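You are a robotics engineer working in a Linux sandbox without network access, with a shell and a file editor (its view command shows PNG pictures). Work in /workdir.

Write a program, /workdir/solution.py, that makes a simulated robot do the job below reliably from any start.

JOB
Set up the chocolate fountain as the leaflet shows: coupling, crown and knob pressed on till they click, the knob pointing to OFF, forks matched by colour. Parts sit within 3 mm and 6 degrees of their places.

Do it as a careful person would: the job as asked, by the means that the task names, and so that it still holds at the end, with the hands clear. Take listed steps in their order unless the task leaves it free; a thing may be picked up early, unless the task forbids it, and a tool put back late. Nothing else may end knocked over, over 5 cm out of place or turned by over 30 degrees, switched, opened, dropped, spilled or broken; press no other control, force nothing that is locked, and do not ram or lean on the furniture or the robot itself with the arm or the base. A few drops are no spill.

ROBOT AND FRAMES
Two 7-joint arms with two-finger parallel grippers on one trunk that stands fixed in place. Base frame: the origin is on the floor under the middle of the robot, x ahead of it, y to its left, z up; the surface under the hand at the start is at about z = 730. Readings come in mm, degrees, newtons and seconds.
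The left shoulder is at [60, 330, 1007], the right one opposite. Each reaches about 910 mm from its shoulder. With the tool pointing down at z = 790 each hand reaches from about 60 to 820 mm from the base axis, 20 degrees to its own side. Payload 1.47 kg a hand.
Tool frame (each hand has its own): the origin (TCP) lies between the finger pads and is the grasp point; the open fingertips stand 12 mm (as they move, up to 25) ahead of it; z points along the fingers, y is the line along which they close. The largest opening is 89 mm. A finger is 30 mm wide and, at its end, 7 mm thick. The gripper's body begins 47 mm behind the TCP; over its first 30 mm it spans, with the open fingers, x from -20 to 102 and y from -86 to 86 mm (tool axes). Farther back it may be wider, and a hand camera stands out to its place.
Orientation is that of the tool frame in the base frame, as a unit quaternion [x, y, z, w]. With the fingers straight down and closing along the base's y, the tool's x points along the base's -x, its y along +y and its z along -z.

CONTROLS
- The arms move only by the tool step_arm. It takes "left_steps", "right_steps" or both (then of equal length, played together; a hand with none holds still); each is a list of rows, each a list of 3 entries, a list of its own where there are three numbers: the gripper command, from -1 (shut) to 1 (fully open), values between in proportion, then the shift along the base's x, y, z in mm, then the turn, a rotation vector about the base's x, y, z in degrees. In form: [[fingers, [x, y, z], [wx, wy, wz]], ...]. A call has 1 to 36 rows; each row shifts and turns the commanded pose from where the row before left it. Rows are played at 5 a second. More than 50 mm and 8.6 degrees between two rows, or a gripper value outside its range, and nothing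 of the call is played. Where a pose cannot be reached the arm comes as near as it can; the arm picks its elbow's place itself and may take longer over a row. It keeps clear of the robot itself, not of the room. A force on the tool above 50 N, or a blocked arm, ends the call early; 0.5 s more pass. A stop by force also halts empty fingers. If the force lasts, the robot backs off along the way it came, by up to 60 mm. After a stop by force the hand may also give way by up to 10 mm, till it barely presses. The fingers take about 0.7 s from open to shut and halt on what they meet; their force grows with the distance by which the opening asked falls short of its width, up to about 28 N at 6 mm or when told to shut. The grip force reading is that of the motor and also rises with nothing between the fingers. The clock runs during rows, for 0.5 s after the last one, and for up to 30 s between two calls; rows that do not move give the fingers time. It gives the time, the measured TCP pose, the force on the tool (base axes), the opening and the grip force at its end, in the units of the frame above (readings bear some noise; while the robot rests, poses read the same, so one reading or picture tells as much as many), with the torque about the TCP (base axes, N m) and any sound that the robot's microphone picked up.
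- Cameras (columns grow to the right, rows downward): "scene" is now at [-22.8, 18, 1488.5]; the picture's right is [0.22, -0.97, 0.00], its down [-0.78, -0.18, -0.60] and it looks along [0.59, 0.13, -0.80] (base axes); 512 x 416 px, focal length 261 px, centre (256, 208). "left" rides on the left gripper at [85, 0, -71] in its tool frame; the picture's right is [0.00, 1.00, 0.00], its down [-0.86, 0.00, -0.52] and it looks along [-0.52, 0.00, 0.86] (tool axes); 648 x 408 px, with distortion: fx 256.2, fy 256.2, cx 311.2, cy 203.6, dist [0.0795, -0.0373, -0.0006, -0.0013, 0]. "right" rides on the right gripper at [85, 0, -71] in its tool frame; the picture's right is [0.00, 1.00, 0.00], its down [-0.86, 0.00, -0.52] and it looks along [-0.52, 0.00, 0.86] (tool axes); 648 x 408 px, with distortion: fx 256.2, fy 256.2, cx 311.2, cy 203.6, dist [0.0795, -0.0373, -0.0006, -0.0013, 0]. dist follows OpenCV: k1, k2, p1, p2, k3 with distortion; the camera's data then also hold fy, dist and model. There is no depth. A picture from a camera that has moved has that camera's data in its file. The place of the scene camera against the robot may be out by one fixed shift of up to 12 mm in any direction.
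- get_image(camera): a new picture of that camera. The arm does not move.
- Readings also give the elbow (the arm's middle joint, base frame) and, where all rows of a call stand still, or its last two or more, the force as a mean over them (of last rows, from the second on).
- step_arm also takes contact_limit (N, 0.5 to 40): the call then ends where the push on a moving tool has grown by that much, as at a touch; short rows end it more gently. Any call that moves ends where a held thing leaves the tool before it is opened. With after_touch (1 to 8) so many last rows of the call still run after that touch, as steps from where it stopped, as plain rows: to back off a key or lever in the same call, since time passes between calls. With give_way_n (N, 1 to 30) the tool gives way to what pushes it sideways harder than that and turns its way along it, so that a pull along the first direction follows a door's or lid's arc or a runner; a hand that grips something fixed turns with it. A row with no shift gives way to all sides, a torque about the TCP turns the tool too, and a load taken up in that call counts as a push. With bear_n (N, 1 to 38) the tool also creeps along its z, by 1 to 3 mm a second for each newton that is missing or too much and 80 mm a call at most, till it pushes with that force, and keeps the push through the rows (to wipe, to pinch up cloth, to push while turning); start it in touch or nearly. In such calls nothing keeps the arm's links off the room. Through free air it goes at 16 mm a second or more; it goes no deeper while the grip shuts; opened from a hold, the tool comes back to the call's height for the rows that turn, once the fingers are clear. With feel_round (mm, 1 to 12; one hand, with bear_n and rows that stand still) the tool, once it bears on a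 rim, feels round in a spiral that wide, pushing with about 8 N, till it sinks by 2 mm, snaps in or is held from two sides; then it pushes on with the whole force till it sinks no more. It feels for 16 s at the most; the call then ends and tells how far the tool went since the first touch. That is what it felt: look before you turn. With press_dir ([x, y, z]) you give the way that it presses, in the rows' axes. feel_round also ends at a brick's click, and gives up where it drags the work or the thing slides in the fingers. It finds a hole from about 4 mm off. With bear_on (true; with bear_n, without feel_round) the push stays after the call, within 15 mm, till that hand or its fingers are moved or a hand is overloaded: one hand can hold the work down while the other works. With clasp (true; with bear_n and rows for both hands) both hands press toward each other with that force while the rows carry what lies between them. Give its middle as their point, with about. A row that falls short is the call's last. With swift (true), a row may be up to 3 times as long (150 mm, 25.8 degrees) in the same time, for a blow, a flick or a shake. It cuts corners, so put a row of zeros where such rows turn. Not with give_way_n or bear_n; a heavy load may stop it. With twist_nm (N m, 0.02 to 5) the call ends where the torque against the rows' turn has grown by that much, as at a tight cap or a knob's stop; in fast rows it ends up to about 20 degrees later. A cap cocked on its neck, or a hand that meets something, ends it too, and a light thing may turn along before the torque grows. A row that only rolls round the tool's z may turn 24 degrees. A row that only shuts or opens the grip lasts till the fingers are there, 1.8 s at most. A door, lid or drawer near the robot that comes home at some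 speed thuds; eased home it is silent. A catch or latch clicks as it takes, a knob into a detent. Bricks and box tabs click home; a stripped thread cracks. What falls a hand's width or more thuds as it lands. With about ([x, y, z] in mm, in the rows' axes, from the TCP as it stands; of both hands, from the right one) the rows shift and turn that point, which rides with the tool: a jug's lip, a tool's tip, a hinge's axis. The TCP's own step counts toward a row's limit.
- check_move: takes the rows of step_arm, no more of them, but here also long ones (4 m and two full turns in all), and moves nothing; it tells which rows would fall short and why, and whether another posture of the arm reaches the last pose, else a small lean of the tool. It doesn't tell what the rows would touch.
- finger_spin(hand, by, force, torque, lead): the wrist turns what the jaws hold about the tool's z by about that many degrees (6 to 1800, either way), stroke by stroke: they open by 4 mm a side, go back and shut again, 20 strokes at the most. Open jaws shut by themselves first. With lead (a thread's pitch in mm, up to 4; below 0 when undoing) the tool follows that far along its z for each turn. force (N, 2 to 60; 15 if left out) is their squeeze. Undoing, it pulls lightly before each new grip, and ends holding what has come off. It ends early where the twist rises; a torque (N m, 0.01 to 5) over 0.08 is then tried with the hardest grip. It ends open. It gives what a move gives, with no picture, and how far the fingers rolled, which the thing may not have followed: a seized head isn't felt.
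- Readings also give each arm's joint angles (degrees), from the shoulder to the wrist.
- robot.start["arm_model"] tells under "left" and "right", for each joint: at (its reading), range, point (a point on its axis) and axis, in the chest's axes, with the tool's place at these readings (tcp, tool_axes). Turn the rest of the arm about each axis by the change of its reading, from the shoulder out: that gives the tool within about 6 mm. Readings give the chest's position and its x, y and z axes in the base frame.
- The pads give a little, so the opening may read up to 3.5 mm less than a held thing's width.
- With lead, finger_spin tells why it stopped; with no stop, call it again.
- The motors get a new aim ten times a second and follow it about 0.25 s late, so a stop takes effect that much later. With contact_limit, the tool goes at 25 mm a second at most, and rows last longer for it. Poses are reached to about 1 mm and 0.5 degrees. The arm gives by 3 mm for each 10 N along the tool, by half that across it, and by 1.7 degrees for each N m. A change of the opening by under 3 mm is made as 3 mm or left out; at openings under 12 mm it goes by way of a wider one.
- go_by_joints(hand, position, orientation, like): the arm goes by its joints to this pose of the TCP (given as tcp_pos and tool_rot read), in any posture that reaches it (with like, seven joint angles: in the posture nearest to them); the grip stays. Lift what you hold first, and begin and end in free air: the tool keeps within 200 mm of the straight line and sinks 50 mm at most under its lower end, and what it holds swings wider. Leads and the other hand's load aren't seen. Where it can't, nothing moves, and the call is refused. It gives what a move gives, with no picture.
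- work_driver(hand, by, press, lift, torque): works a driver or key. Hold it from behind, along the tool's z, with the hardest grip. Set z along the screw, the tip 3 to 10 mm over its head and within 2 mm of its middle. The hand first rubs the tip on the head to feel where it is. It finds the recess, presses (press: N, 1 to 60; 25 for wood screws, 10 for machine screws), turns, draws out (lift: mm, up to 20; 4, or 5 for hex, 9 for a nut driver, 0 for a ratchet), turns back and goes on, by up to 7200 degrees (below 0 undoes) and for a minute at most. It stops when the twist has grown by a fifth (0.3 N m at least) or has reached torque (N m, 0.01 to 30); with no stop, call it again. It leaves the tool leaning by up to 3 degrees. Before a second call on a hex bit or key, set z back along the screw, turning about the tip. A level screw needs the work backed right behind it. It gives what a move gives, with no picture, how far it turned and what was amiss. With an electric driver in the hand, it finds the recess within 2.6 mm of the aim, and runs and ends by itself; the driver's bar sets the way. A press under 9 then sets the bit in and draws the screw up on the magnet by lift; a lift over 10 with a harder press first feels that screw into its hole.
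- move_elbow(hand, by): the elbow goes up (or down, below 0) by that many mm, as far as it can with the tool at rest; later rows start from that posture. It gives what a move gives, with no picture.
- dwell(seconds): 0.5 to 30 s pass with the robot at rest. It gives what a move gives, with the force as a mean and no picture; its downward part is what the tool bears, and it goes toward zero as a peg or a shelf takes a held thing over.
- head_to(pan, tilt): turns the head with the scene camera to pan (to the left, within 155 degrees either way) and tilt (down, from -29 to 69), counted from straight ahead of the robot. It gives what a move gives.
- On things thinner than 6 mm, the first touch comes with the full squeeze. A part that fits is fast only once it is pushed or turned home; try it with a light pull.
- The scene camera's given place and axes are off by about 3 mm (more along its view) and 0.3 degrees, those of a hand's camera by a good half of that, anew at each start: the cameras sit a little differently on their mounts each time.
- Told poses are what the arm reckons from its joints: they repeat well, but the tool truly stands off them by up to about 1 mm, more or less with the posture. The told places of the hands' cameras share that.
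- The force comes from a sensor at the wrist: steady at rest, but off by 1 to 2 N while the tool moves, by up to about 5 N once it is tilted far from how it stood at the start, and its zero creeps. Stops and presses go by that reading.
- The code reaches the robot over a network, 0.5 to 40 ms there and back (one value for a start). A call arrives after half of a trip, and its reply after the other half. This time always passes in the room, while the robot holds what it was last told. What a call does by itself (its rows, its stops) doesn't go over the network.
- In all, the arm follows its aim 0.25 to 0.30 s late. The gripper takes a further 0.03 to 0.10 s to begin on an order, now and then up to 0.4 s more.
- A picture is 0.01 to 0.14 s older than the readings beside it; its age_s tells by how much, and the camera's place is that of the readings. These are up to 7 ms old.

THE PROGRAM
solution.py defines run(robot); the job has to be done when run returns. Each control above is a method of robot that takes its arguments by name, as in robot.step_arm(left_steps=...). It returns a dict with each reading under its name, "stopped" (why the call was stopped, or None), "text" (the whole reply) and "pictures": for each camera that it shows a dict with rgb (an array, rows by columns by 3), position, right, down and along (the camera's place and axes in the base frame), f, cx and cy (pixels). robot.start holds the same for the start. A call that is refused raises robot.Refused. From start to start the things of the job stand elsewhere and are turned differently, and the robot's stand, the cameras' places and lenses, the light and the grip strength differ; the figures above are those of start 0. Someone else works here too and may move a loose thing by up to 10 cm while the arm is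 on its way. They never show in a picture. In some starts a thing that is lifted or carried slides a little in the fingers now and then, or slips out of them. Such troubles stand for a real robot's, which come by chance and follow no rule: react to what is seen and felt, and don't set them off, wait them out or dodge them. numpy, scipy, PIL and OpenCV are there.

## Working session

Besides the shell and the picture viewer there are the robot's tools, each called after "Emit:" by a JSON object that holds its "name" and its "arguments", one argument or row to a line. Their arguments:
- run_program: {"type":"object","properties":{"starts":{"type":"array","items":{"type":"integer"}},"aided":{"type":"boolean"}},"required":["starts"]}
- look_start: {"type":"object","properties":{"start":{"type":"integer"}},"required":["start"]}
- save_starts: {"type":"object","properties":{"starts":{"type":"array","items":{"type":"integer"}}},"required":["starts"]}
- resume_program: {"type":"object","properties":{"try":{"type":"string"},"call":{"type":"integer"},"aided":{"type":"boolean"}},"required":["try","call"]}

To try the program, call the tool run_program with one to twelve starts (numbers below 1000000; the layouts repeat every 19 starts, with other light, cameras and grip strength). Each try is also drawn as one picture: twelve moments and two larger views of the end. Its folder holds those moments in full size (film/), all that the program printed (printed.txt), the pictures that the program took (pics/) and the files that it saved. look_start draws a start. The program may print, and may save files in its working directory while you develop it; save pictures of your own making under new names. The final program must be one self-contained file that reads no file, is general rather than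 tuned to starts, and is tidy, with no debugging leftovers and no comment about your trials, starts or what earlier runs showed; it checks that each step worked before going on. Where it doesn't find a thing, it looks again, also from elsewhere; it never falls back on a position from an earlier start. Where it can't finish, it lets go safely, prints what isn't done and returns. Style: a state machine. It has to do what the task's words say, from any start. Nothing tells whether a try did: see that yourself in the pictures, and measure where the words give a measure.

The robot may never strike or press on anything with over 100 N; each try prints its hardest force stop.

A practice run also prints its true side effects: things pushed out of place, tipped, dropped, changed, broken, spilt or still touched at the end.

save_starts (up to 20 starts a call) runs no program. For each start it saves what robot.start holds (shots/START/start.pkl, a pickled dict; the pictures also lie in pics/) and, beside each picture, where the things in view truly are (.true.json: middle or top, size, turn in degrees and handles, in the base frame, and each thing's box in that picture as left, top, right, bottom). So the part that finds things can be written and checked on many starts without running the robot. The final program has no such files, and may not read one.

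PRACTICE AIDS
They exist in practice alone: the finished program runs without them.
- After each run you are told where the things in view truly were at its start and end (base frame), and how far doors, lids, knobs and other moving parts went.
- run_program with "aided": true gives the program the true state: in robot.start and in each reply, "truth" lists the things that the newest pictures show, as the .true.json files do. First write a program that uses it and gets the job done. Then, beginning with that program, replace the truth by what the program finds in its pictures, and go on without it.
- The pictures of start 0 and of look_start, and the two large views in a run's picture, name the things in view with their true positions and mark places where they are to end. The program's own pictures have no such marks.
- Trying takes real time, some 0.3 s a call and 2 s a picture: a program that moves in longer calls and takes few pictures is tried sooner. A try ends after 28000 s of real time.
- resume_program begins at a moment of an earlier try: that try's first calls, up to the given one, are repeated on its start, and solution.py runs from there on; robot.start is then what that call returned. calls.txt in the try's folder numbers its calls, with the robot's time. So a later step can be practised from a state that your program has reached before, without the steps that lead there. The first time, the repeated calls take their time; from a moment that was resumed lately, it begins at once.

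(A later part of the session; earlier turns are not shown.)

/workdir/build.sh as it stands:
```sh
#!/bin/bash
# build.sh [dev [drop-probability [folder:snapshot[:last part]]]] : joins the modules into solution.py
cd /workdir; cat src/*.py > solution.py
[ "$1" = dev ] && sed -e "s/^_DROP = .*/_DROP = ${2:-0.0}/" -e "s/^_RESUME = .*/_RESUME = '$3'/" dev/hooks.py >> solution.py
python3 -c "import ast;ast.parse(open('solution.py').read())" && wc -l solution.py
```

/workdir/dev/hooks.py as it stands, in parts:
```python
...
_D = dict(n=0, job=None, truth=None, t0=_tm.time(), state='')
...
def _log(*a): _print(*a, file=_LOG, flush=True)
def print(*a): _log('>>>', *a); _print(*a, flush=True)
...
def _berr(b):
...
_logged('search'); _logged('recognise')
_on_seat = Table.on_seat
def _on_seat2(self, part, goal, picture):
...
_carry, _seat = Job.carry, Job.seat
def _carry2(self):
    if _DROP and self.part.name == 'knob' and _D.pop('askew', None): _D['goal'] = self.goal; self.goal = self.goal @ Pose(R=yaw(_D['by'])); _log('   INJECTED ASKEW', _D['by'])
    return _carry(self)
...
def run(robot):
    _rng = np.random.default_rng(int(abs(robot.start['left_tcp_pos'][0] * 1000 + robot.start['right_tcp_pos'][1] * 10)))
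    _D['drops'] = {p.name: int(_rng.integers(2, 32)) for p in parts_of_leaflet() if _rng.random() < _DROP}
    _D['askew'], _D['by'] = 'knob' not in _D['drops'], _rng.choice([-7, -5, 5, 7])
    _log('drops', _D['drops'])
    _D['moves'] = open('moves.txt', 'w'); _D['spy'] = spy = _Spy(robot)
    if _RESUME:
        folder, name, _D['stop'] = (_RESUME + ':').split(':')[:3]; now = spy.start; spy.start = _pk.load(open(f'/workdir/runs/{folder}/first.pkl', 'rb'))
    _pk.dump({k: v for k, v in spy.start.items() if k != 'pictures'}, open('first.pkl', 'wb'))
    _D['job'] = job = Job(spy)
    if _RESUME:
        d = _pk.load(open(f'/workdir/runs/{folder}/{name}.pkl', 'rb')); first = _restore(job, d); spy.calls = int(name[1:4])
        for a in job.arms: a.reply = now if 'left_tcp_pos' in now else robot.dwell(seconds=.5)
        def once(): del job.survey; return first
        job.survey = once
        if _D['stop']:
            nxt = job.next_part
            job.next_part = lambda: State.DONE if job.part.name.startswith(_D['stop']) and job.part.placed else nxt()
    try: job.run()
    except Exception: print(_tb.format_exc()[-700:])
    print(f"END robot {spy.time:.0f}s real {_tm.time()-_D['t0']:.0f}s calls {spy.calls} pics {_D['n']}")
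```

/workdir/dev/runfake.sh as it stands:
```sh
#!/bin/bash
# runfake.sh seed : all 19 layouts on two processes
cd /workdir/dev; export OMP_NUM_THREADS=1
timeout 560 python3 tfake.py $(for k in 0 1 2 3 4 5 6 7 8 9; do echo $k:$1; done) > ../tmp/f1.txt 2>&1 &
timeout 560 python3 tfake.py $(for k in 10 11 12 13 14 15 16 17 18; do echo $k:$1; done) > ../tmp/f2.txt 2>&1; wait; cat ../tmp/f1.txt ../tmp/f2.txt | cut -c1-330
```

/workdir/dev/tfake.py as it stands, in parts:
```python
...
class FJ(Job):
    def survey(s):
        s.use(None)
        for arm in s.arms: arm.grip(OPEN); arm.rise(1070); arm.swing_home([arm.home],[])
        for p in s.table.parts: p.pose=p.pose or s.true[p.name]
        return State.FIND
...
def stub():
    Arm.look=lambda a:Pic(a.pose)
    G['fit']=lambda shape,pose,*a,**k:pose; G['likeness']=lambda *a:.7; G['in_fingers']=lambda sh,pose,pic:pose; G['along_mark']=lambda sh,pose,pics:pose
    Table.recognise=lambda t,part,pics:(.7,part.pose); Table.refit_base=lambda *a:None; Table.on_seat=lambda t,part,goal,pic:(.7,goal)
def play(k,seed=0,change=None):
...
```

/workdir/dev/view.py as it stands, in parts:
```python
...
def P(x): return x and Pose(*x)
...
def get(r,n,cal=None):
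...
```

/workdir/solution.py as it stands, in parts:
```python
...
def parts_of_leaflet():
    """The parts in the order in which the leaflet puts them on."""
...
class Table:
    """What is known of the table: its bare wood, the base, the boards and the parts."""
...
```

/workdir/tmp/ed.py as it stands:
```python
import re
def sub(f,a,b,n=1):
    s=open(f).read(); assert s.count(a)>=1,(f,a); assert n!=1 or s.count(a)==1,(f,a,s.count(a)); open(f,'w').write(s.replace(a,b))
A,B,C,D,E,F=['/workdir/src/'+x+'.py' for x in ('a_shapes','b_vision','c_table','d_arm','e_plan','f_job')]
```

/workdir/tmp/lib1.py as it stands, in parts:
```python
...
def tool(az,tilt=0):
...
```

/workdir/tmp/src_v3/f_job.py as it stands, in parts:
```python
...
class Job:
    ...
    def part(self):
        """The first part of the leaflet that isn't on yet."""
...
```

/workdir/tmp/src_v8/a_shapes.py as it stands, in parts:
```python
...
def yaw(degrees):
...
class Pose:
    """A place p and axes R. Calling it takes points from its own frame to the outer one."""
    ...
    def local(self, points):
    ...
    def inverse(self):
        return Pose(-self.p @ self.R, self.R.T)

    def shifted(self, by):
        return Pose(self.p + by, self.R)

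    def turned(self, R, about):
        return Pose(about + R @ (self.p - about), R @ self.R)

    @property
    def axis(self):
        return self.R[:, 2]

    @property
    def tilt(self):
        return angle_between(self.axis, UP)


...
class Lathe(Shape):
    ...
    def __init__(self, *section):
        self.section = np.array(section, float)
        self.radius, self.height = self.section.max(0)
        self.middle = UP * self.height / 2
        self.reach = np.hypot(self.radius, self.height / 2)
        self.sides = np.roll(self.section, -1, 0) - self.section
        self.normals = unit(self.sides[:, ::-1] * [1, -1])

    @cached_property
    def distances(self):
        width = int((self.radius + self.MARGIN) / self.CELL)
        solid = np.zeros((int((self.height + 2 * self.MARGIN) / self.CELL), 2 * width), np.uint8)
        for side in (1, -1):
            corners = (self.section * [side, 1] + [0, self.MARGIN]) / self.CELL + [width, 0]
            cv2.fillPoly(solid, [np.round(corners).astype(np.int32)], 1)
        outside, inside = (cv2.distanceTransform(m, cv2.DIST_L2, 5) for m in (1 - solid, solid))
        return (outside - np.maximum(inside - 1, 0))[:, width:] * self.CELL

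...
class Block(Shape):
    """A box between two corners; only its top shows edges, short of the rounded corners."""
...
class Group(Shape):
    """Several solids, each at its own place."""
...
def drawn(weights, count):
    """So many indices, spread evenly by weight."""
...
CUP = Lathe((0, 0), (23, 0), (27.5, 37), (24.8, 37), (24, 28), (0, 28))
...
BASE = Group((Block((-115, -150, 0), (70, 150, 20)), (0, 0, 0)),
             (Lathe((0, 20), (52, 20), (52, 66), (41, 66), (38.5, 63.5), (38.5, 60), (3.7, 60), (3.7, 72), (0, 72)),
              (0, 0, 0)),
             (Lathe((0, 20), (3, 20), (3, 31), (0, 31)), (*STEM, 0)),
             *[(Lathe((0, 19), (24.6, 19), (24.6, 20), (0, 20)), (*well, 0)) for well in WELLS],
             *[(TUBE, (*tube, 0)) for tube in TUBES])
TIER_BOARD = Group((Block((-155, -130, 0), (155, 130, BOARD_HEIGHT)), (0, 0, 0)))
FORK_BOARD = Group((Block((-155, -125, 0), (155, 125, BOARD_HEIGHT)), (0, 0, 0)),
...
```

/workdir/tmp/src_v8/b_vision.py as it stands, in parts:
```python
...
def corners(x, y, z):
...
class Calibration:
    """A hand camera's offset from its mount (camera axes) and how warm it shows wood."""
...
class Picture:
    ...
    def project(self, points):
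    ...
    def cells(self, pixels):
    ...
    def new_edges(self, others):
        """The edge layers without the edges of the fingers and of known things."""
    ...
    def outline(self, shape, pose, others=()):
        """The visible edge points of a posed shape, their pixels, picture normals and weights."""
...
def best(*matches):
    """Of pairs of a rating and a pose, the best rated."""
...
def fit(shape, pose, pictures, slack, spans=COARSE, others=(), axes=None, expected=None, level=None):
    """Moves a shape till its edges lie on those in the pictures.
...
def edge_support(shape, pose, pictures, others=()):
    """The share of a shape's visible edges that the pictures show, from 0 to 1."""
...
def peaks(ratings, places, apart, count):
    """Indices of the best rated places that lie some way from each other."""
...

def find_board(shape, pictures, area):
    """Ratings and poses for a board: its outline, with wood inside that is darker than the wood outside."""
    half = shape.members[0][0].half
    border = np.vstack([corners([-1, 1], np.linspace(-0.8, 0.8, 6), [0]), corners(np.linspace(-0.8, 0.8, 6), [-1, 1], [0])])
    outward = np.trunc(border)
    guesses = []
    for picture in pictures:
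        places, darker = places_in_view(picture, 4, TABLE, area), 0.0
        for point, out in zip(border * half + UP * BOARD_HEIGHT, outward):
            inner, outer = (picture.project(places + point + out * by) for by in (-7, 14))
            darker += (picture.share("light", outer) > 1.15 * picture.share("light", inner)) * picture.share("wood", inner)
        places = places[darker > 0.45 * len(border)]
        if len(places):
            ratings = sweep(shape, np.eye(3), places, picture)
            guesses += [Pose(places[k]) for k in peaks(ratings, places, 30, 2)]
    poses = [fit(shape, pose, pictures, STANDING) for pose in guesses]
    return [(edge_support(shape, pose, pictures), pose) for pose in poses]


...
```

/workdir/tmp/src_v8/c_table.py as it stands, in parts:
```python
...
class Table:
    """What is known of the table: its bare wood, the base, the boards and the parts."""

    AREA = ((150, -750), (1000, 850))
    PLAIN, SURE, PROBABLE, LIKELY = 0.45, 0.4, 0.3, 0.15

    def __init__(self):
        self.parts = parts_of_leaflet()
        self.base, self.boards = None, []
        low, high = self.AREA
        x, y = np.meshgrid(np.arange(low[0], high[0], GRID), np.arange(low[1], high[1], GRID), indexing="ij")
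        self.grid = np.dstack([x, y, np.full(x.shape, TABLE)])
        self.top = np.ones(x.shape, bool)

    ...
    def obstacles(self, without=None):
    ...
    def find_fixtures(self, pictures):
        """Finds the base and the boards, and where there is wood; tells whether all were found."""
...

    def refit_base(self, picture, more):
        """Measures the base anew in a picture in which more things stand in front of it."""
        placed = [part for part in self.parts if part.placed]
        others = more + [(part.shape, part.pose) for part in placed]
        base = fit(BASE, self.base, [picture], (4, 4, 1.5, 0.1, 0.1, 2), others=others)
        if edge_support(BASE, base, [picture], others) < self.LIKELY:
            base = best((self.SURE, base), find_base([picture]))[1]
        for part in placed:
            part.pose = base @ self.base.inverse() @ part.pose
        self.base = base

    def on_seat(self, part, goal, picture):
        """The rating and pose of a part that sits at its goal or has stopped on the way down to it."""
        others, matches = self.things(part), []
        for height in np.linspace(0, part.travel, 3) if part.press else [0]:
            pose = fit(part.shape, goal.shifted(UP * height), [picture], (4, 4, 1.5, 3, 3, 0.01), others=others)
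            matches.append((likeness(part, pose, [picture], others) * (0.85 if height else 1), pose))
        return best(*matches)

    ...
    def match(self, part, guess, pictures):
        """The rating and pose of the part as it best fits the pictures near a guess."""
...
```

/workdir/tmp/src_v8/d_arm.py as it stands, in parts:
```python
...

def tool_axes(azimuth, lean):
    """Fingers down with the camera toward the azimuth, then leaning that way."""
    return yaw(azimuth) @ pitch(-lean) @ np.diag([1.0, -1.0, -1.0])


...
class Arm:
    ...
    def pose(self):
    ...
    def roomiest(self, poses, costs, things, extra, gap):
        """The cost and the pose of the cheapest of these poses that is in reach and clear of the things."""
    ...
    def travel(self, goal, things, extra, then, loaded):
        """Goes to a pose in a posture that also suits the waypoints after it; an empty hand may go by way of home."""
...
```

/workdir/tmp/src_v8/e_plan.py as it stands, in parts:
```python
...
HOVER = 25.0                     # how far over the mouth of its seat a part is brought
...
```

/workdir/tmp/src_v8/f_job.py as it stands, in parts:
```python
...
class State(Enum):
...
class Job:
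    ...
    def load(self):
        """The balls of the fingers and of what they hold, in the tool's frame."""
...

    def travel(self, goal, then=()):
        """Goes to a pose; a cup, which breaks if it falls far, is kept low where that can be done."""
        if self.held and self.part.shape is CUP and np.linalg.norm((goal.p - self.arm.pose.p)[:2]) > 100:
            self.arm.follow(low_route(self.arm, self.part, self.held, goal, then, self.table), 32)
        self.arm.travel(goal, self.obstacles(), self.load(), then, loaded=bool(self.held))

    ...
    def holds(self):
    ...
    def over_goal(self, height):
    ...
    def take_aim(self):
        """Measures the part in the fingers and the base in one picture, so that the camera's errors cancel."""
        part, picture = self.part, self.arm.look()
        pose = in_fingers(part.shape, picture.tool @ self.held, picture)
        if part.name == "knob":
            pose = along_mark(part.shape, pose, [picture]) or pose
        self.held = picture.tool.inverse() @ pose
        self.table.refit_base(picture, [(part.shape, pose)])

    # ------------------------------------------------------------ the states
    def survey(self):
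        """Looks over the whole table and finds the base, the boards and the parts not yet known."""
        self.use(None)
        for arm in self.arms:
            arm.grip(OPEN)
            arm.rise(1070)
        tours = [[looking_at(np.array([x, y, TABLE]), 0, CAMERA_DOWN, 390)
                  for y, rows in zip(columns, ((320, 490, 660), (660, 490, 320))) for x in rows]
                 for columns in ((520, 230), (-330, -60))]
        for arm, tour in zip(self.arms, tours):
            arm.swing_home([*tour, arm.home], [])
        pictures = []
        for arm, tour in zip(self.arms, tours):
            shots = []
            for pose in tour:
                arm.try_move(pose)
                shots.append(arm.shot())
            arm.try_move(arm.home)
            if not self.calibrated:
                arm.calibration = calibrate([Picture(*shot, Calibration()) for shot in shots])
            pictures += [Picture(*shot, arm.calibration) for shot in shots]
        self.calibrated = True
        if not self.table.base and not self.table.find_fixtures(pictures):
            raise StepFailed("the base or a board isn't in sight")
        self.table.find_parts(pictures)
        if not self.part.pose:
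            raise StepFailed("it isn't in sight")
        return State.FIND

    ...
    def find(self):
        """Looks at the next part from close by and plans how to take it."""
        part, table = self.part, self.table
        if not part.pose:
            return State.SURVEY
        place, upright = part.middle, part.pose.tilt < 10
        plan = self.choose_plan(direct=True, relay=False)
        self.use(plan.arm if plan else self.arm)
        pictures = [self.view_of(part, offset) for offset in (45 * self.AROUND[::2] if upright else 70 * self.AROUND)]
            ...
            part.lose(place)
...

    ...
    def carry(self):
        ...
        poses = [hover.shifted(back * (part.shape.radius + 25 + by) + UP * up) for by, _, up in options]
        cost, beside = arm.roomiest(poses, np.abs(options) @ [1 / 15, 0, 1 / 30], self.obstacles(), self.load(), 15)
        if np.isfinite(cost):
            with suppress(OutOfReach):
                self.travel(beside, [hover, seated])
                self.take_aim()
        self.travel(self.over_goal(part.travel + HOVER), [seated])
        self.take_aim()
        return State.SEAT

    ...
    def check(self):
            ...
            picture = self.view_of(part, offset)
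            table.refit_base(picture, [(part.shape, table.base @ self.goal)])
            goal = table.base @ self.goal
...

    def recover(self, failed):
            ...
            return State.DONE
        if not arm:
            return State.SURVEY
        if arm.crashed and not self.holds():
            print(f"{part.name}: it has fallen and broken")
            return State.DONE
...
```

View /workdir/runs/024_start35/film.png

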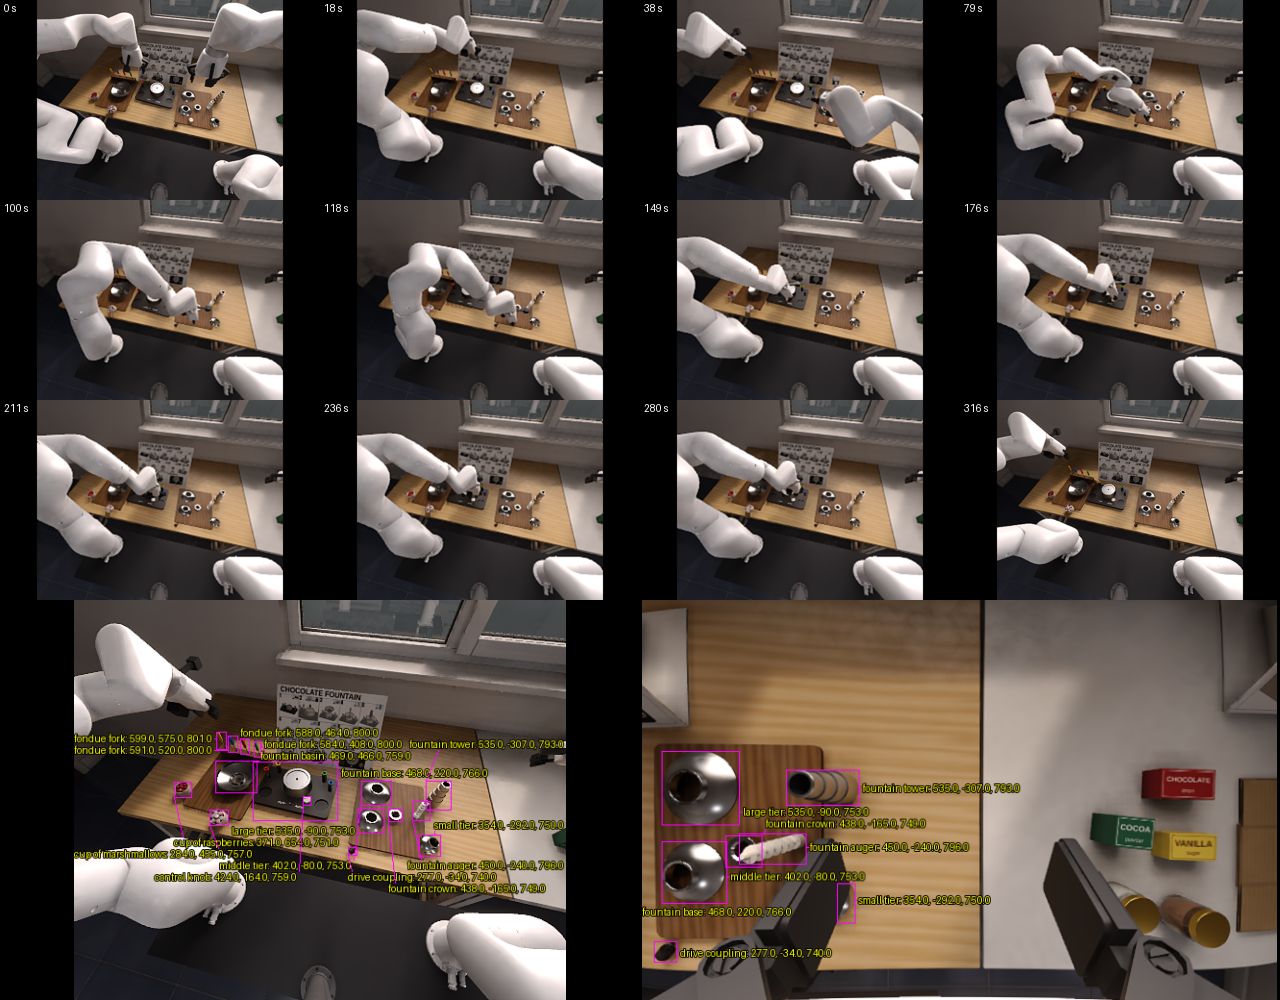

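View /workdir/tmp/a.png

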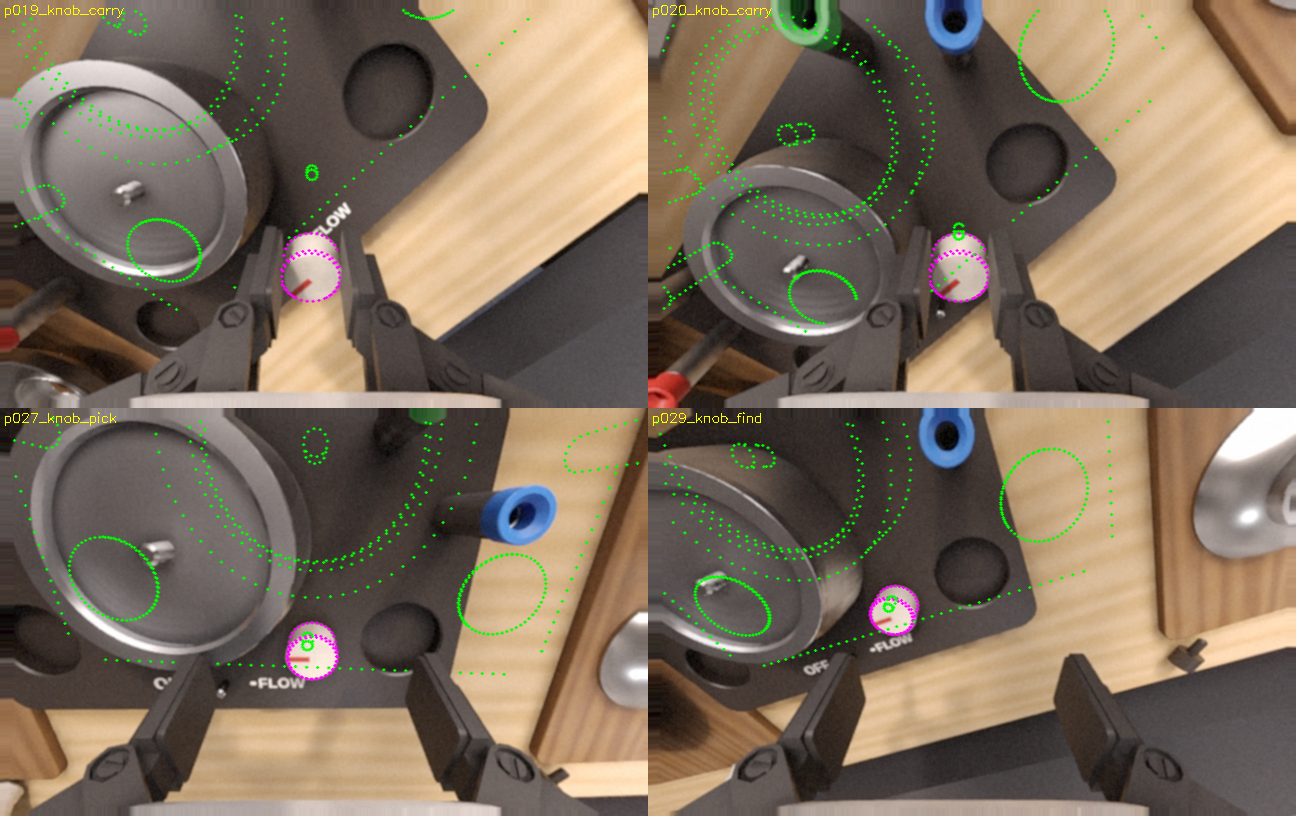

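```bash
cd /workdir/dev && cat > tbase.py <<'EOF'
from view import *
rng=np.random.default_rng(int(sys.argv[1])); rows=[]
for d in sys.argv[2:]:
  for f in sorted(glob.glob(f'/workdir/runs/{d}/p*_carry.pkl')+glob.glob(f'/workdir/runs/{d}/p*_check.pkl')+glob.glob(f'/workdir/runs/{d}/p*_seat.pkl')):
    pic=get(os.path.dirname(f),int(os.path.basename(f)[1:4])); t=pic.table; part=pic.part
    def oth(b): return [(p.shape,b@t.base.inverse()@p.pose) for p in t.parts if p.placed]+[(part.shape,pic.tool@pic.held if pic.held else b@pic.goal)]
    def go(b):
        o=oth(b); q=fit(BASE,b,[pic],(4,4,1.5,.1,.1,2),others=o); return q,edge_support(BASE,q,[pic],o),pic.outline(BASE,q,o)[3].sum()
    b0,s0,w0=go(t.base); seat=b0(part.target); alt=[]
    for r in (6,10,15,25,45,80):
        b=t.base.turned(yaw(rng.uniform(-3,3)),t.base.p).shifted(yaw(rng.uniform(0,360))[0]*r); q,s,w=go(b); alt.append((np.linalg.norm((q(part.target)-seat)[:2]),s))
    rows.append((f,part.name,f[-9:-4],s0,w0,np.array(alt)))
pickle.dump(rows,open(f'../tmp/tb{sys.argv[1]}.pkl','wb'))
EOF
export OMP_NUM_THREADS=1; time (timeout 550 python3 tbase.py 0 024_start27 024_start28 024_start29 021_start210 021_start211 021_start213 & timeout 550 python3 tbase.py 1 024_start31 024_start33 024_start36 021_start214 021_start215 021_start212; wait)
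cat > t2.py <<'EOF'
import pickle,numpy as np
np.set_printoptions(precision=2,suppress=True,linewidth=160)
R=pickle.load(open('../tmp/tb0.pkl','rb'))+pickle.load(open('../tmp/tb1.pkl','rb'))
key=lambda r:(r[1].split()[-1] if 'fork' in r[1] or 'tier' in r[1] else r[1], r[2]=='check')
for k in sorted({key(r) for r in R}):
    S=[r for r in R if key(r)==k]; A=np.array([r[5] for r in S]); bad=A[...,0]>2.5
    print(f'{k[0]:13}{"chk" if k[1] else "aim"} n{len(S):3} true',np.percentile([r[3] for r in S],[0,10,50]),'w',int(min(r[4] for r in S)),'wrong',np.percentile(A[...,1][bad],[50,90,100]),'lost',bad.mean(0))
EOF
python3 t2.py
```

```text
auger        aim n 25 true [0.62 0.66 0.7 ] w 278 wrong [0.23 0.34 0.47] lost [0.24 1.   1.   1.   1.   1.  ]
auger        chk n 12 true [0.63 0.69 0.72] w 364 wrong [0.21 0.36 0.44] lost [0.08 0.83 1.   1.   1.   1.  ]
basin        aim n 23 true [0.51 0.56 0.61] w 153 wrong [0.2  0.31 0.4 ] lost [0.7 1.  1.  1.  1.  1. ]
basin        chk n 12 true [0.6  0.63 0.65] w 327 wrong [0.2  0.29 0.46] lost [0.25 1.   1.   1.   1.   1.  ]
coupling     aim n 24 true [0.58 0.61 0.65] w 272 wrong [0.2  0.28 0.47] lost [0.25 1.   1.   1.   1.   1.  ]
coupling     chk n 12 true [0.6  0.61 0.64] w 536 wrong [0.2  0.27 0.35] lost [0.17 1.   1.   1.   1.   1.  ]
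crown        aim n 26 true [0.57 0.62 0.69] w 231 wrong [0.25 0.36 0.52] lost [0.19 0.81 1.   1.   1.   1.  ]
crown        chk n 11 true [0.63 0.65 0.73] w 373 wrong [0.25 0.36 0.41] lost [0.   0.55 1.   1.   1.   1.  ]
fork         aim n 87 true [0.52 0.62 0.67] w 143 wrong [0.26 0.38 0.53] lost [0.4  0.91 1.   1.   1.   1.  ]
fork         chk n 45 true [0.57 0.6  0.66] w 156 wrong [0.25 0.37 0.49] lost [0.27 0.89 1.   1.   1.   1.  ]
knob         aim n 25 true [0.41 0.46 0.55] w 231 wrong [0.17 0.25 0.35] lost [0.72 1.   1.   1.   1.   1.  ]
knob         chk n 17 true [0.54 0.55 0.59] w 270 wrong [0.19 0.29 0.43] lost [0.65 1.   1.   1.   1.   1.  ]
marshmallows aim n 24 true [0.48 0.51 0.55] w 103 wrong [0.21 0.28 0.37] lost [0.83 0.96 1.   1.   1.   1.  ]
marshmallows chk n 11 true [0.48 0.5  0.52] w 155 wrong [0.21 0.29 0.34] lost [0.73 0.91 1.   1.   1.   1.  ]
raspberries  aim n 22 true [0.49 0.53 0.58] w 104 wrong [0.21 0.31 0.44] lost [0.82 1.   1.   1.   1.   1.  ]
raspberries  chk n 11 true [0.61 0.61 0.64] w 134 wrong [0.24 0.35 0.48] lost [0.82 1.   1.   1.   1.   1.  ]
tier         aim n 68 true [0.58 0.64 0.7 ] w 76 wrong [0.26 0.39 0.56] lost [0.12 0.81 1.   1.   1.   1.  ]
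tier         chk n 35 true [0.61 0.66 0.71] w 361 wrong [0.24 0.35 0.47] lost [0.2  0.91 1.   1.   1.   1.  ]
tower        aim n 24 true [0.62 0.66 0.71] w 15 wrong [0.24 0.38 0.57] lost [0.08 0.67 1.   1.   1.   1.  ]
tower        chk n 12 true [0.64 0.7  0.73] w 410 wrong [0.24 0.37 0.48] lost [0.   0.92 1.   1.   1.   1.  ]
real	3m31.218s
user	6m22.394s
sys	0m0.772s
```

```bash
cd /workdir/tmp && python3 - <<'EOF'
from ed import *
sub(B,'''def find_board(shape, pictures, area):''','''def moved_poses(shape, pose, picture, others, count):
    """The likeliest few poses of a large standing shape that may have been pushed from this one."""
    edges = picture.new_edges(others)
    telling = cv2.GaussianBlur(edges, (0, 0), 2.5).astype(np.int16) - cv2.blur(edges, (25, 25))
    shifts, rows = corners(*[np.arange(-21, 22, 3)] * 2, [0]), []
    for rough in corners(*[np.arange(-90, 91, 45)] * 2, [0]):
        points, _, normals, weights = picture.outline(shape, pose.shifted(rough), others)
        if len(points) < 30:
            continue
        chosen = drawn(weights, 100)
        points, bins, pivot = points[chosen], picture.bins(normals[chosen]), points[chosen].mean(0)
        for by in range(-8, 9, 2):
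            pixels = picture.project((points - pivot) @ yaw(by).T + pivot + shifts[:, None])
            ratings = telling[(*picture.cells(pixels), bins)].mean(1) * weights.sum() / (weights.sum() + 60)
            rows.append((ratings.max(), pose.shifted(rough).turned(yaw(by), pivot).shifted(shifts[ratings.argmax()])))
    ratings, places = np.array([row[0] for row in rows]), np.array([row[1].p for row in rows])
    return [rows[k][1] for k in peaks(ratings, places, 5, count)]


def find_board(shape, pictures, area):''')
EOF
cd ../dev; cat > tbase.py <<'EOF'
from view import *
rng=np.random.default_rng(int(sys.argv[1])); rows=[]; t0=time.time()
for d in sys.argv[2:]:
  for f in sorted(glob.glob(f'/workdir/runs/{d}/p*_carry.pkl')+glob.glob(f'/workdir/runs/{d}/p*_check.pkl')+glob.glob(f'/workdir/runs/{d}/p*_seat.pkl')):
    if time.time()-t0>480 or rng.random()<.4: continue
    pic=get(os.path.dirname(f),int(os.path.basename(f)[1:4])); t=pic.table; part=pic.part
    held=[(part.shape,pic.tool@pic.held)] if pic.held else []
    riders=[(p.shape,t.base.local(p.pose.p)) for p in t.parts if p.placed]+([] if held else [(part.shape,pic.goal.p)])
    whole=Group((BASE,(0,0,0)),*riders)
    def go(b):
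        o=held+[(s,b@Pose(p)) for s,p in riders]; q=fit(BASE,b,[pic],(4,4,1.5,.1,.1,2),others=o); return edge_support(BASE,q,[pic],o),q
    s0,b0=go(t.base); seat=b0(part.target); alt=[]
    for r in (0,rng.uniform(8,100)):
        b=t.base.turned(yaw(rng.uniform(-4,4)*(r>0)),t.base.p).shifted(yaw(rng.uniform(0,360))[0]*r); s,q=go(b); t1=time.time()
        s2,q2=best(*[go(g) for g in moved_poses(whole,b,pic,held,3)])
        alt.append([r,s,np.linalg.norm((q(part.target)-seat)[:2]),s2,np.linalg.norm((q2(part.target)-seat)[:2]) if q2 else 99,time.time()-t1])
    rows.append((f,part.name,f[-9:-4],np.array(alt)))
pickle.dump(rows,open(f'../tmp/tb{sys.argv[1]}.pkl','wb'))
EOF
export OMP_NUM_THREADS=1; time (timeout 560 python3 tbase.py 0 024_start27 024_start28 021_start210 021_start211 & timeout 560 python3 tbase.py 1 024_start31 024_start36 021_start214 021_start215; wait)
cat > t2.py <<'EOF'
import pickle,numpy as np
np.set_printoptions(precision=2,suppress=True,linewidth=160)
R=pickle.load(open('../tmp/tb0.pkl','rb'))+pickle.load(open('../tmp/tb1.pkl','rb'))
A=np.array([r[3] for r in R]); print(len(A),'time',A[...,5].mean(),A[...,5].max())
print('stayed: search found it',(A[:,0,4]<2.5).mean(),'false alt ratio',np.sort((A[:,0,3]/A[:,0,1])[A[:,0,4]>2.5])[-5:])
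print('moved: found',(A[:,1,4]<2.5).mean(),'ratio',np.sort((A[:,1,3]/A[:,1,1])[(A[:,1,4]<2.5)&(A[:,1,2]>2.5)])[:5])
for r in R:
    if r[3][1,4]>2.5: print(r[0][14:],r[3][0,1].round(2),r[3][1])
EOF
python3 t2.py
```

```text
201 time 1.1163140191367609 1.844325304031372
stayed: search found it 1.0 false alt ratio []
moved: found 1.0 ratio [1.58 1.74 1.77 1.85 1.89]
real	4m58.039s
user	8m22.439s
sys	0m0.976s
```

```bash
cd /workdir/tmp && python3 - <<'EOF'
from ed import *
sub(A,'''TIER_BOARD = Group(''','''LEEWAY = Block((-155, -240, 0), (160, 240, 72))     # where its housing and tubes can be if it has been moved
TIER_BOARD = Group(''')
sub(C,"PLAIN, SURE, PROBABLE, LIKELY = 0.45, 0.4, 0.3, 0.15","CERTAIN, PLAIN, SURE, PROBABLE, LIKELY = 0.6, 0.45, 0.4, 0.3, 0.15")
sub(C,'''        self.base, self.boards = None, []
''','''        self.base, self.boards = None, []
        self.doubtful = False    # whether things may have been pushed about since the last survey
''')
sub(C,'''    @property
    def leaflet(self):''','''    @cached_property
    def leaflet(self):''')
s=open(C).read(); a=s.index('    def refit_base('); b=s.index('    def on_seat(')
s=s[:a]+'''    def riders(self):
        """The shapes of the parts that are on, and their places in the base's frame."""
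        return [(part.shape, self.base.local(part.pose.p)) for part in self.parts if part.placed]

    def base_near(self, guess, pictures, more):
        """The rating and pose of the base as it best fits pictures in which more things stand in front of it."""
        others = more + [(shape, guess @ Pose(place)) for shape, place in self.riders()]
        pose = fit(BASE, guess, pictures, (4, 4, 1.5, 0.1, 0.1, 2), others=others)
        return edge_support(BASE, pose, pictures, others), pose

    def refit_base(self, pictures, more):
        """Measures the base anew, looking further if it isn't certainly there; tells whether it has stayed."""
        old = self.base
        rating, base = self.base_near(old, pictures, more)
        if rating < self.CERTAIN:
            whole = Group((BASE, (0, 0, 0)), *self.riders())
            nearest = min(pictures, key=lambda picture: np.linalg.norm(picture.eye - old.p))
            rivals = [self.base_near(guess, pictures, more) for guess in moved_poses(whole, old, nearest, more, 3)]
            rating, base = best((rating, base), *(rival for rival in rivals if rival[0] > 1.2 * rating))
        if rating > self.PROBABLE:
            self.base = base
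        for part in self.parts:
            if part.placed:
                part.pose = self.base @ old.inverse() @ part.pose
        stayed = rating > self.PROBABLE and np.linalg.norm(base.p - old.p) < 8
        self.doubtful |= not stayed
        return stayed

    def review(self, pictures):
        """Measures the base and the boards anew, and forgets the loose parts that no longer show at their places."""
        self.refit_base(pictures, [])
        for k, (shape, old) in enumerate(self.boards):
            rivals = find_board(shape, pictures, (old.p - 120, old.p + 120))
            self.boards[k] = shape, best((1.2 * edge_support(shape, old, pictures), old), *rivals)[1]
        for part in self.parts:
            if part.pose and not part.placed:
                rating, pose = self.match(part, part.pose, pictures)
                part.pose = pose if rating > self.PROBABLE else None
        self.doubtful = False

'''+s[b:]
open(C,'w').write(s)
sub(D,'''def tool_axes(''','''class BaseMoved(StepFailed):
    """The base isn't where it was last seen."""


def tool_axes(''')
sub(F,'''    def travel(self, goal, then=()):''','''    def travel(self, goal, then=(), more=()):''')
sub(F,'''self.arm.travel(goal, self.obstacles(), self.load(), then''','''self.arm.travel(goal, [*self.obstacles(), *more], self.load(), then''')
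sub(F,'''        self.table.refit_base(picture, [(part.shape, pose)])
''','''        if not self.table.refit_base([picture], [(part.shape, pose)]):
            raise BaseMoved("the base isn't where it was")
''')
sub(F,"table.refit_base(picture, [(part.shape, table.base @ self.goal)])","table.refit_base([picture], [(part.shape, table.base @ self.goal)])")
sub(F,'''        if not self.table.base and not self.table.find_fixtures(pictures):
''','''        if self.table.base:
            self.table.review(pictures)
        elif not self.table.find_fixtures(pictures):
''')
sub(F,'''        if not part.pose:
            return State.SURVEY
''','''        if not part.pose or table.doubtful:
            return State.SURVEY
''')
sub(F,'''        cost, beside = arm.roomiest(poses, np.abs(options) @ [1 / 15, 0, 1 / 30], self.obstacles(), self.load(), 15)
        if np.isfinite(cost):
            with suppress(OutOfReach):
                self.travel(beside, [hover, seated])
                self.take_aim()
        self.travel(self.over_goal(part.travel + HOVER), [seated])
''','''        leeway = [] if part.shape is CUP else [(LEEWAY, self.table.base)]
        cost, beside = arm.roomiest(poses, np.abs(options) @ [1 / 15, 0, 1 / 30], self.obstacles() + leeway, self.load(), 15)
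        if np.isfinite(cost):
            with suppress(OutOfReach, BaseMoved):
                self.travel(beside, [hover, seated], leeway)
                self.take_aim()
        self.travel(self.over_goal(part.travel + HOVER), [self.over_goal(self.plan.grasp.short)])
''')
sub(F,'''        if not arm:
            return State.SURVEY
''','''        if not arm:
            return State.SURVEY
        self.table.doubtful |= self.failures % 3 == 0 or failed is State.CARRY and bool(self.holds())
''')
sub(F,'''"""Looks over the whole table and finds the base, the boards and the parts not yet known."""''','''"""Looks over the whole table and finds the base, the boards and the parts."""''')
EOF
cd ../dev; sed -i "s/Table.refit_base=lambda \*a:None/Table.refit_base=lambda *a:True/; s/^        for p in s.table.parts: p.pose=p.pose or s.true\[p.name\]/&\n        s.table.doubtful=False/" tfake.py
grep -c "^SURVEY" ../runs/0{15,17,21}_*/log.txt | grep -v ":1$"; grep "^SURVEY" ../runs/0{15,17,21}_*/log.txt | grep -v "#0 "
```

```text
../runs/015_start11/log.txt:9
../runs/021_start209/log.txt:6
../runs/021_start214/log.txt:3
../runs/015_start11/log.txt:SURVEY raspberries [#379 p95 647s real 1515s]
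../runs/015_start11/log.txt:SURVEY raspberries [#413 p107 693s real 1590s]
../runs/015_start11/log.txt:SURVEY raspberries [#445 p119 739s real 1670s]
../runs/015_start11/log.txt:SURVEY raspberries [#477 p131 787s real 1746s]
../runs/015_start11/log.txt:SURVEY raspberries [#509 p143 834s real 1813s]
../runs/015_start11/log.txt:SURVEY raspberries [#541 p155 882s real 1893s]
../runs/015_start11/log.txt:SURVEY raspberries [#573 p167 932s real 1977s]
../runs/015_start11/log.txt:SURVEY raspberries [#605 p179 979s real 2062s]
../runs/021_start209/log.txt:SURVEY marshmallows [#522 p150 915s real 1791s]
../runs/021_start209/log.txt:SURVEY marshmallows [#754 p230 1303s real 2414s]
../runs/021_start209/log.txt:SURVEY marshmallows [#933 p288 1612s real 2901s]
../runs/021_start209/log.txt:SURVEY marshmallows [#1088 p339 1883s real 3318s]
../runs/021_start209/log.txt:SURVEY marshmallows [#1214 p377 2098s real 3625s]
../runs/021_start214/log.txt:SURVEY large tier [#685 p200 1154s real 2071s]
../runs/021_start214/log.txt:SURVEY large tier [#932 p277 1568s real 2701s]
```

```bash
cd /workdir/tmp && python3 - <<'EOF'
from ed import *
sub(C,'''    def review(self, pictures):
        """Measures the base and the boards anew, and forgets the loose parts that no longer show at their places."""''','''    def review(self, pictures, without):
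        """Measures the base and the boards anew and forgets the loose parts, except one, that have left their places."""''')
sub(C,"            if part.pose and not part.placed:\n                rating","            if part.pose and not part.placed and part is not without:\n                rating")
sub(F,"self.table.review(pictures)","self.table.review(pictures, self.part)")
EOF
cd ../dev; cat > t1.py <<'EOF'
from view import *
rng=np.random.default_rng(int(sys.argv[1]))
for r,n in eval(sys.argv[2]):
    pics=[get(r,k) for k in range(n,n+12)]; nxt=get(r,n+12)
    if n==1:
        for p in pics: p.calibration=None
        pics=[get(r,k,Calibration(*next(get(r,m).d['cal'] for m in range(13,90) if get(r,m).d['side']==get(r,k).d['side']))) for k in range(1,13)]
    for trial in range(3):
        t=get(r,n+12).table; b0=t.base; B0=[p for _,p in t.boards]; P0={p.name:p.pose for p in t.parts}
        jog=lambda P,by:P.turned(yaw(rng.uniform(-by,by)),P.p).shifted(yaw(rng.uniform(0,360))[0]*rng.uniform(10,100))
        if trial:
            t.base=jog(b0,4); t.boards=[(s,jog(p,4)) for s,p in t.boards]
            for p in t.parts:
                if p.placed: p.pose=t.base@b0.inverse()@p.pose
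        t0=time.time(); t.review(pics,None)
        print(r,trial,f'{time.time()-t0:.0f}s base',(t.base.p-b0.p).round(1),'boards',[(p.p-q.p)[:2].round() for (_,p),q in zip(t.boards,B0)],'forgot',[p.name for p in t.parts if P0[p.name] and not p.pose],'max shift',max(np.linalg.norm(p.middle-P0[p.name](p.shape.middle)) for p in t.parts if p.pose and P0[p.name]).round(1),flush=True)
EOF
export OMP_NUM_THREADS=1; timeout 560 python3 t1.py 0 "[('021_209',151),('024_35',1),('024_31',1)]" > ../tmp/f1.txt 2>&1 & timeout 560 python3 t1.py 1 "[('021_214',201),('024_28',1),('024_29',1)]"; wait; cat ../tmp/f1.txt
```

```text
021_214 0 11s base [ 0.8  0.8 -1. ] boards [array([0., 0.]), array([0., 0.])] forgot ['large tier'] max shift 2.0
021_214 1 10s base [ 0.8  0.8 -1. ] boards [array([ 4., -0.]), array([0., 0.])] forgot ['large tier'] max shift 2.0
021_214 2 9s base [ 0.8  0.8 -1. ] boards [array([ 4., -0.]), array([0., 0.])] forgot ['large tier'] max shift 2.0
024_28 0 9s base [ 0.   0.1 -0.1] boards [array([0., 0.]), array([0., 0.])] forgot [] max shift 1.0
024_28 1 11s base [ 0.   0.1 -0.1] boards [array([0., 0.]), array([ 0., -0.])] forgot [] max shift 1.0
024_28 2 11s base [ 0.   0.1 -0.1] boards [array([0., 0.]), array([0., 0.])] forgot [] max shift 1.0
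024_29 0 13s base [ 0. -0.  0.] boards [array([0., 0.]), array([0., 0.])] forgot [] max shift 0.0
024_29 1 12s base [0. 0. 0.] boards [array([0., 0.]), array([ 0., -0.])] forgot [] max shift 0.0
024_29 2 13s base [ 0. -0.  0.] boards [array([0., 0.]), array([ 0., -0.])] forgot [] max shift 0.0
021_209 0 7s base [0.2 0.3 0.2] boards [array([0., 0.]), array([0., 0.])] forgot [] max shift 0.5
021_209 1 10s base [0.2 0.3 0.3] boards [array([1., 0.]), array([-0., -0.])] forgot [] max shift 0.6
021_209 2 6s base [0.2 0.3 0.2] boards [array([1., 0.]), array([-0., -0.])] forgot [] max shift 0.5
Traceback (most recent call last):
  File "/workdir/dev/t1.py", line 7, in <module>
    pics=[get(r,k,Calibration(*next(get(r,m).d['cal'] for m in range(13,90) if get(r,m).d['side']==get(r,k).d['side']))) for k in range(1,13)]
                               ~~~~^^^^^^^^^^^^^^^^^^^^^^^^^^^^^^^^^^^^^^^^^^^^^^^^^^^^^^^^^^^^^^^^^^^^^^^^^^^^^^^^^^^
  File "/workdir/dev/t1.py", line 7, in <genexpr>
    pics=[get(r,k,Calibration(*next(get(r,m).d['cal'] for m in range(13,90) if get(r,m).d['side']==get(r,k).d['side']))) for k in range(1,13)]
                                                                               ~~~^^^^^
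  File "/workdir/dev/view.py", line 7, in get
    f=glob.glob(f'{rundir(r)}/p{n:03d}_*.pkl')[0]; d=pickle.load(open(f,'rb')); data=dict(d['data']); data['rgb']=cv2.imdecode(data['rgb'],1)
      ~~~~~~~~~~~~~~~~~~~~~~~~~~~~~~~~~~~~~~~~^^^
IndexError: list index out of range
```

```bash
cd /workdir && dev/runfake.sh 0 | cut -c1-200
```

```text
0 0 658s sw18 short0 gap18@large tier real20 cou:r9 OK
1 0 618s sw10 short0 gap13@coupling real21 cou:l10 OK
2 0 622s sw15 short0 gap13@coupling real19 cou:l9 OK
3 0 646s sw15 short1 gap18@large tier real19 cou:l10 OK
4 0 736s sw19 short0 gap11@coupling real34 cou:l25* cou:r12 OK
5 0 660s sw17 short1 gap18@large tier real19 cou:r10 OK
6 0 645s sw17 short0 gap13@coupling real19 cou:l9 OK
7 0 621s sw10 short1 gap18@large tier real21 cou:l15 OK
8 0 671s sw17 short0 gap14@raspberries real26 cou:r10 OK
9 0 660s sw13 short1 gap18@large tier real25 cou:l9 yel:l0PARK OK
10 0 671s sw18 short1 gap12@coupling real21 cou:l13 OK
11 0 662s sw18 short0 gap18@large tier real18 cou:r10 OK
12 0 612s sw8 short0 gap17@tower real20 cou:l12 OK
13 0 668s sw18 short1 gap18@large tier real20 cou:r10 OK
14 0 659s sw14 short3 gap14@tower real26 cou:r9 tow:r13* OK
15 0 663s sw19 short0 gap13@coupling real23 cou:l9 OK
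16 0 755s sw24 short0 gap11@coupling real26 cou:l26* cou:r12 OK
17 0 711s sw18 short5 gap11@coupling real28 cou:r21* cou:r16 OK
18 0 674s sw15 short2 gap17@raspberries real32 cou:r14 OK
```

```bash
cd /workdir && python3 - <<'EOF'
s=open('dev/hooks.py').read()
s=s.replace('''def _carry2(self):
''','''_JOG = 0.0
def _carry2(self):
    by = _D['jogs'].pop(self.part.name, None)
    if by is not None:
        t = self.table; t.base = t.base.shifted(by); _log('   INJECTED BASE ERROR', by)
        for p in t.parts:
            if p.placed: p.pose = p.pose.shifted(by)
''')
s=s.replace('''    _log('drops', _D['drops'])''','''    _D['jogs'] = {p.name: yaw(_rng.uniform(0, 360))[0] * _rng.uniform(15, 100) for p in parts_of_leaflet() if _rng.random() < _JOG and p.name != 'knob'}
    _log('drops', _D['drops'], 'jogs', _D['jogs'])''')
s=s.replace('''_on_seat = Table.on_seat''','''_refit = Table.refit_base
def _refit2(self, pictures, more):
    old = self.base; r = _refit(self, pictures, more)
    if not r: _log('   BASE MOVED', self.base.p - old.p, _berr(self.base))
    return r
Table.refit_base = _refit2
_on_seat = Table.on_seat''')
open('dev/hooks.py','w').write(s)
EOF
./build.sh dev 0 && sed -i 's/^_JOG = .*/_JOG = 0.2/' solution.py
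```

```text
2388 solution.py
```

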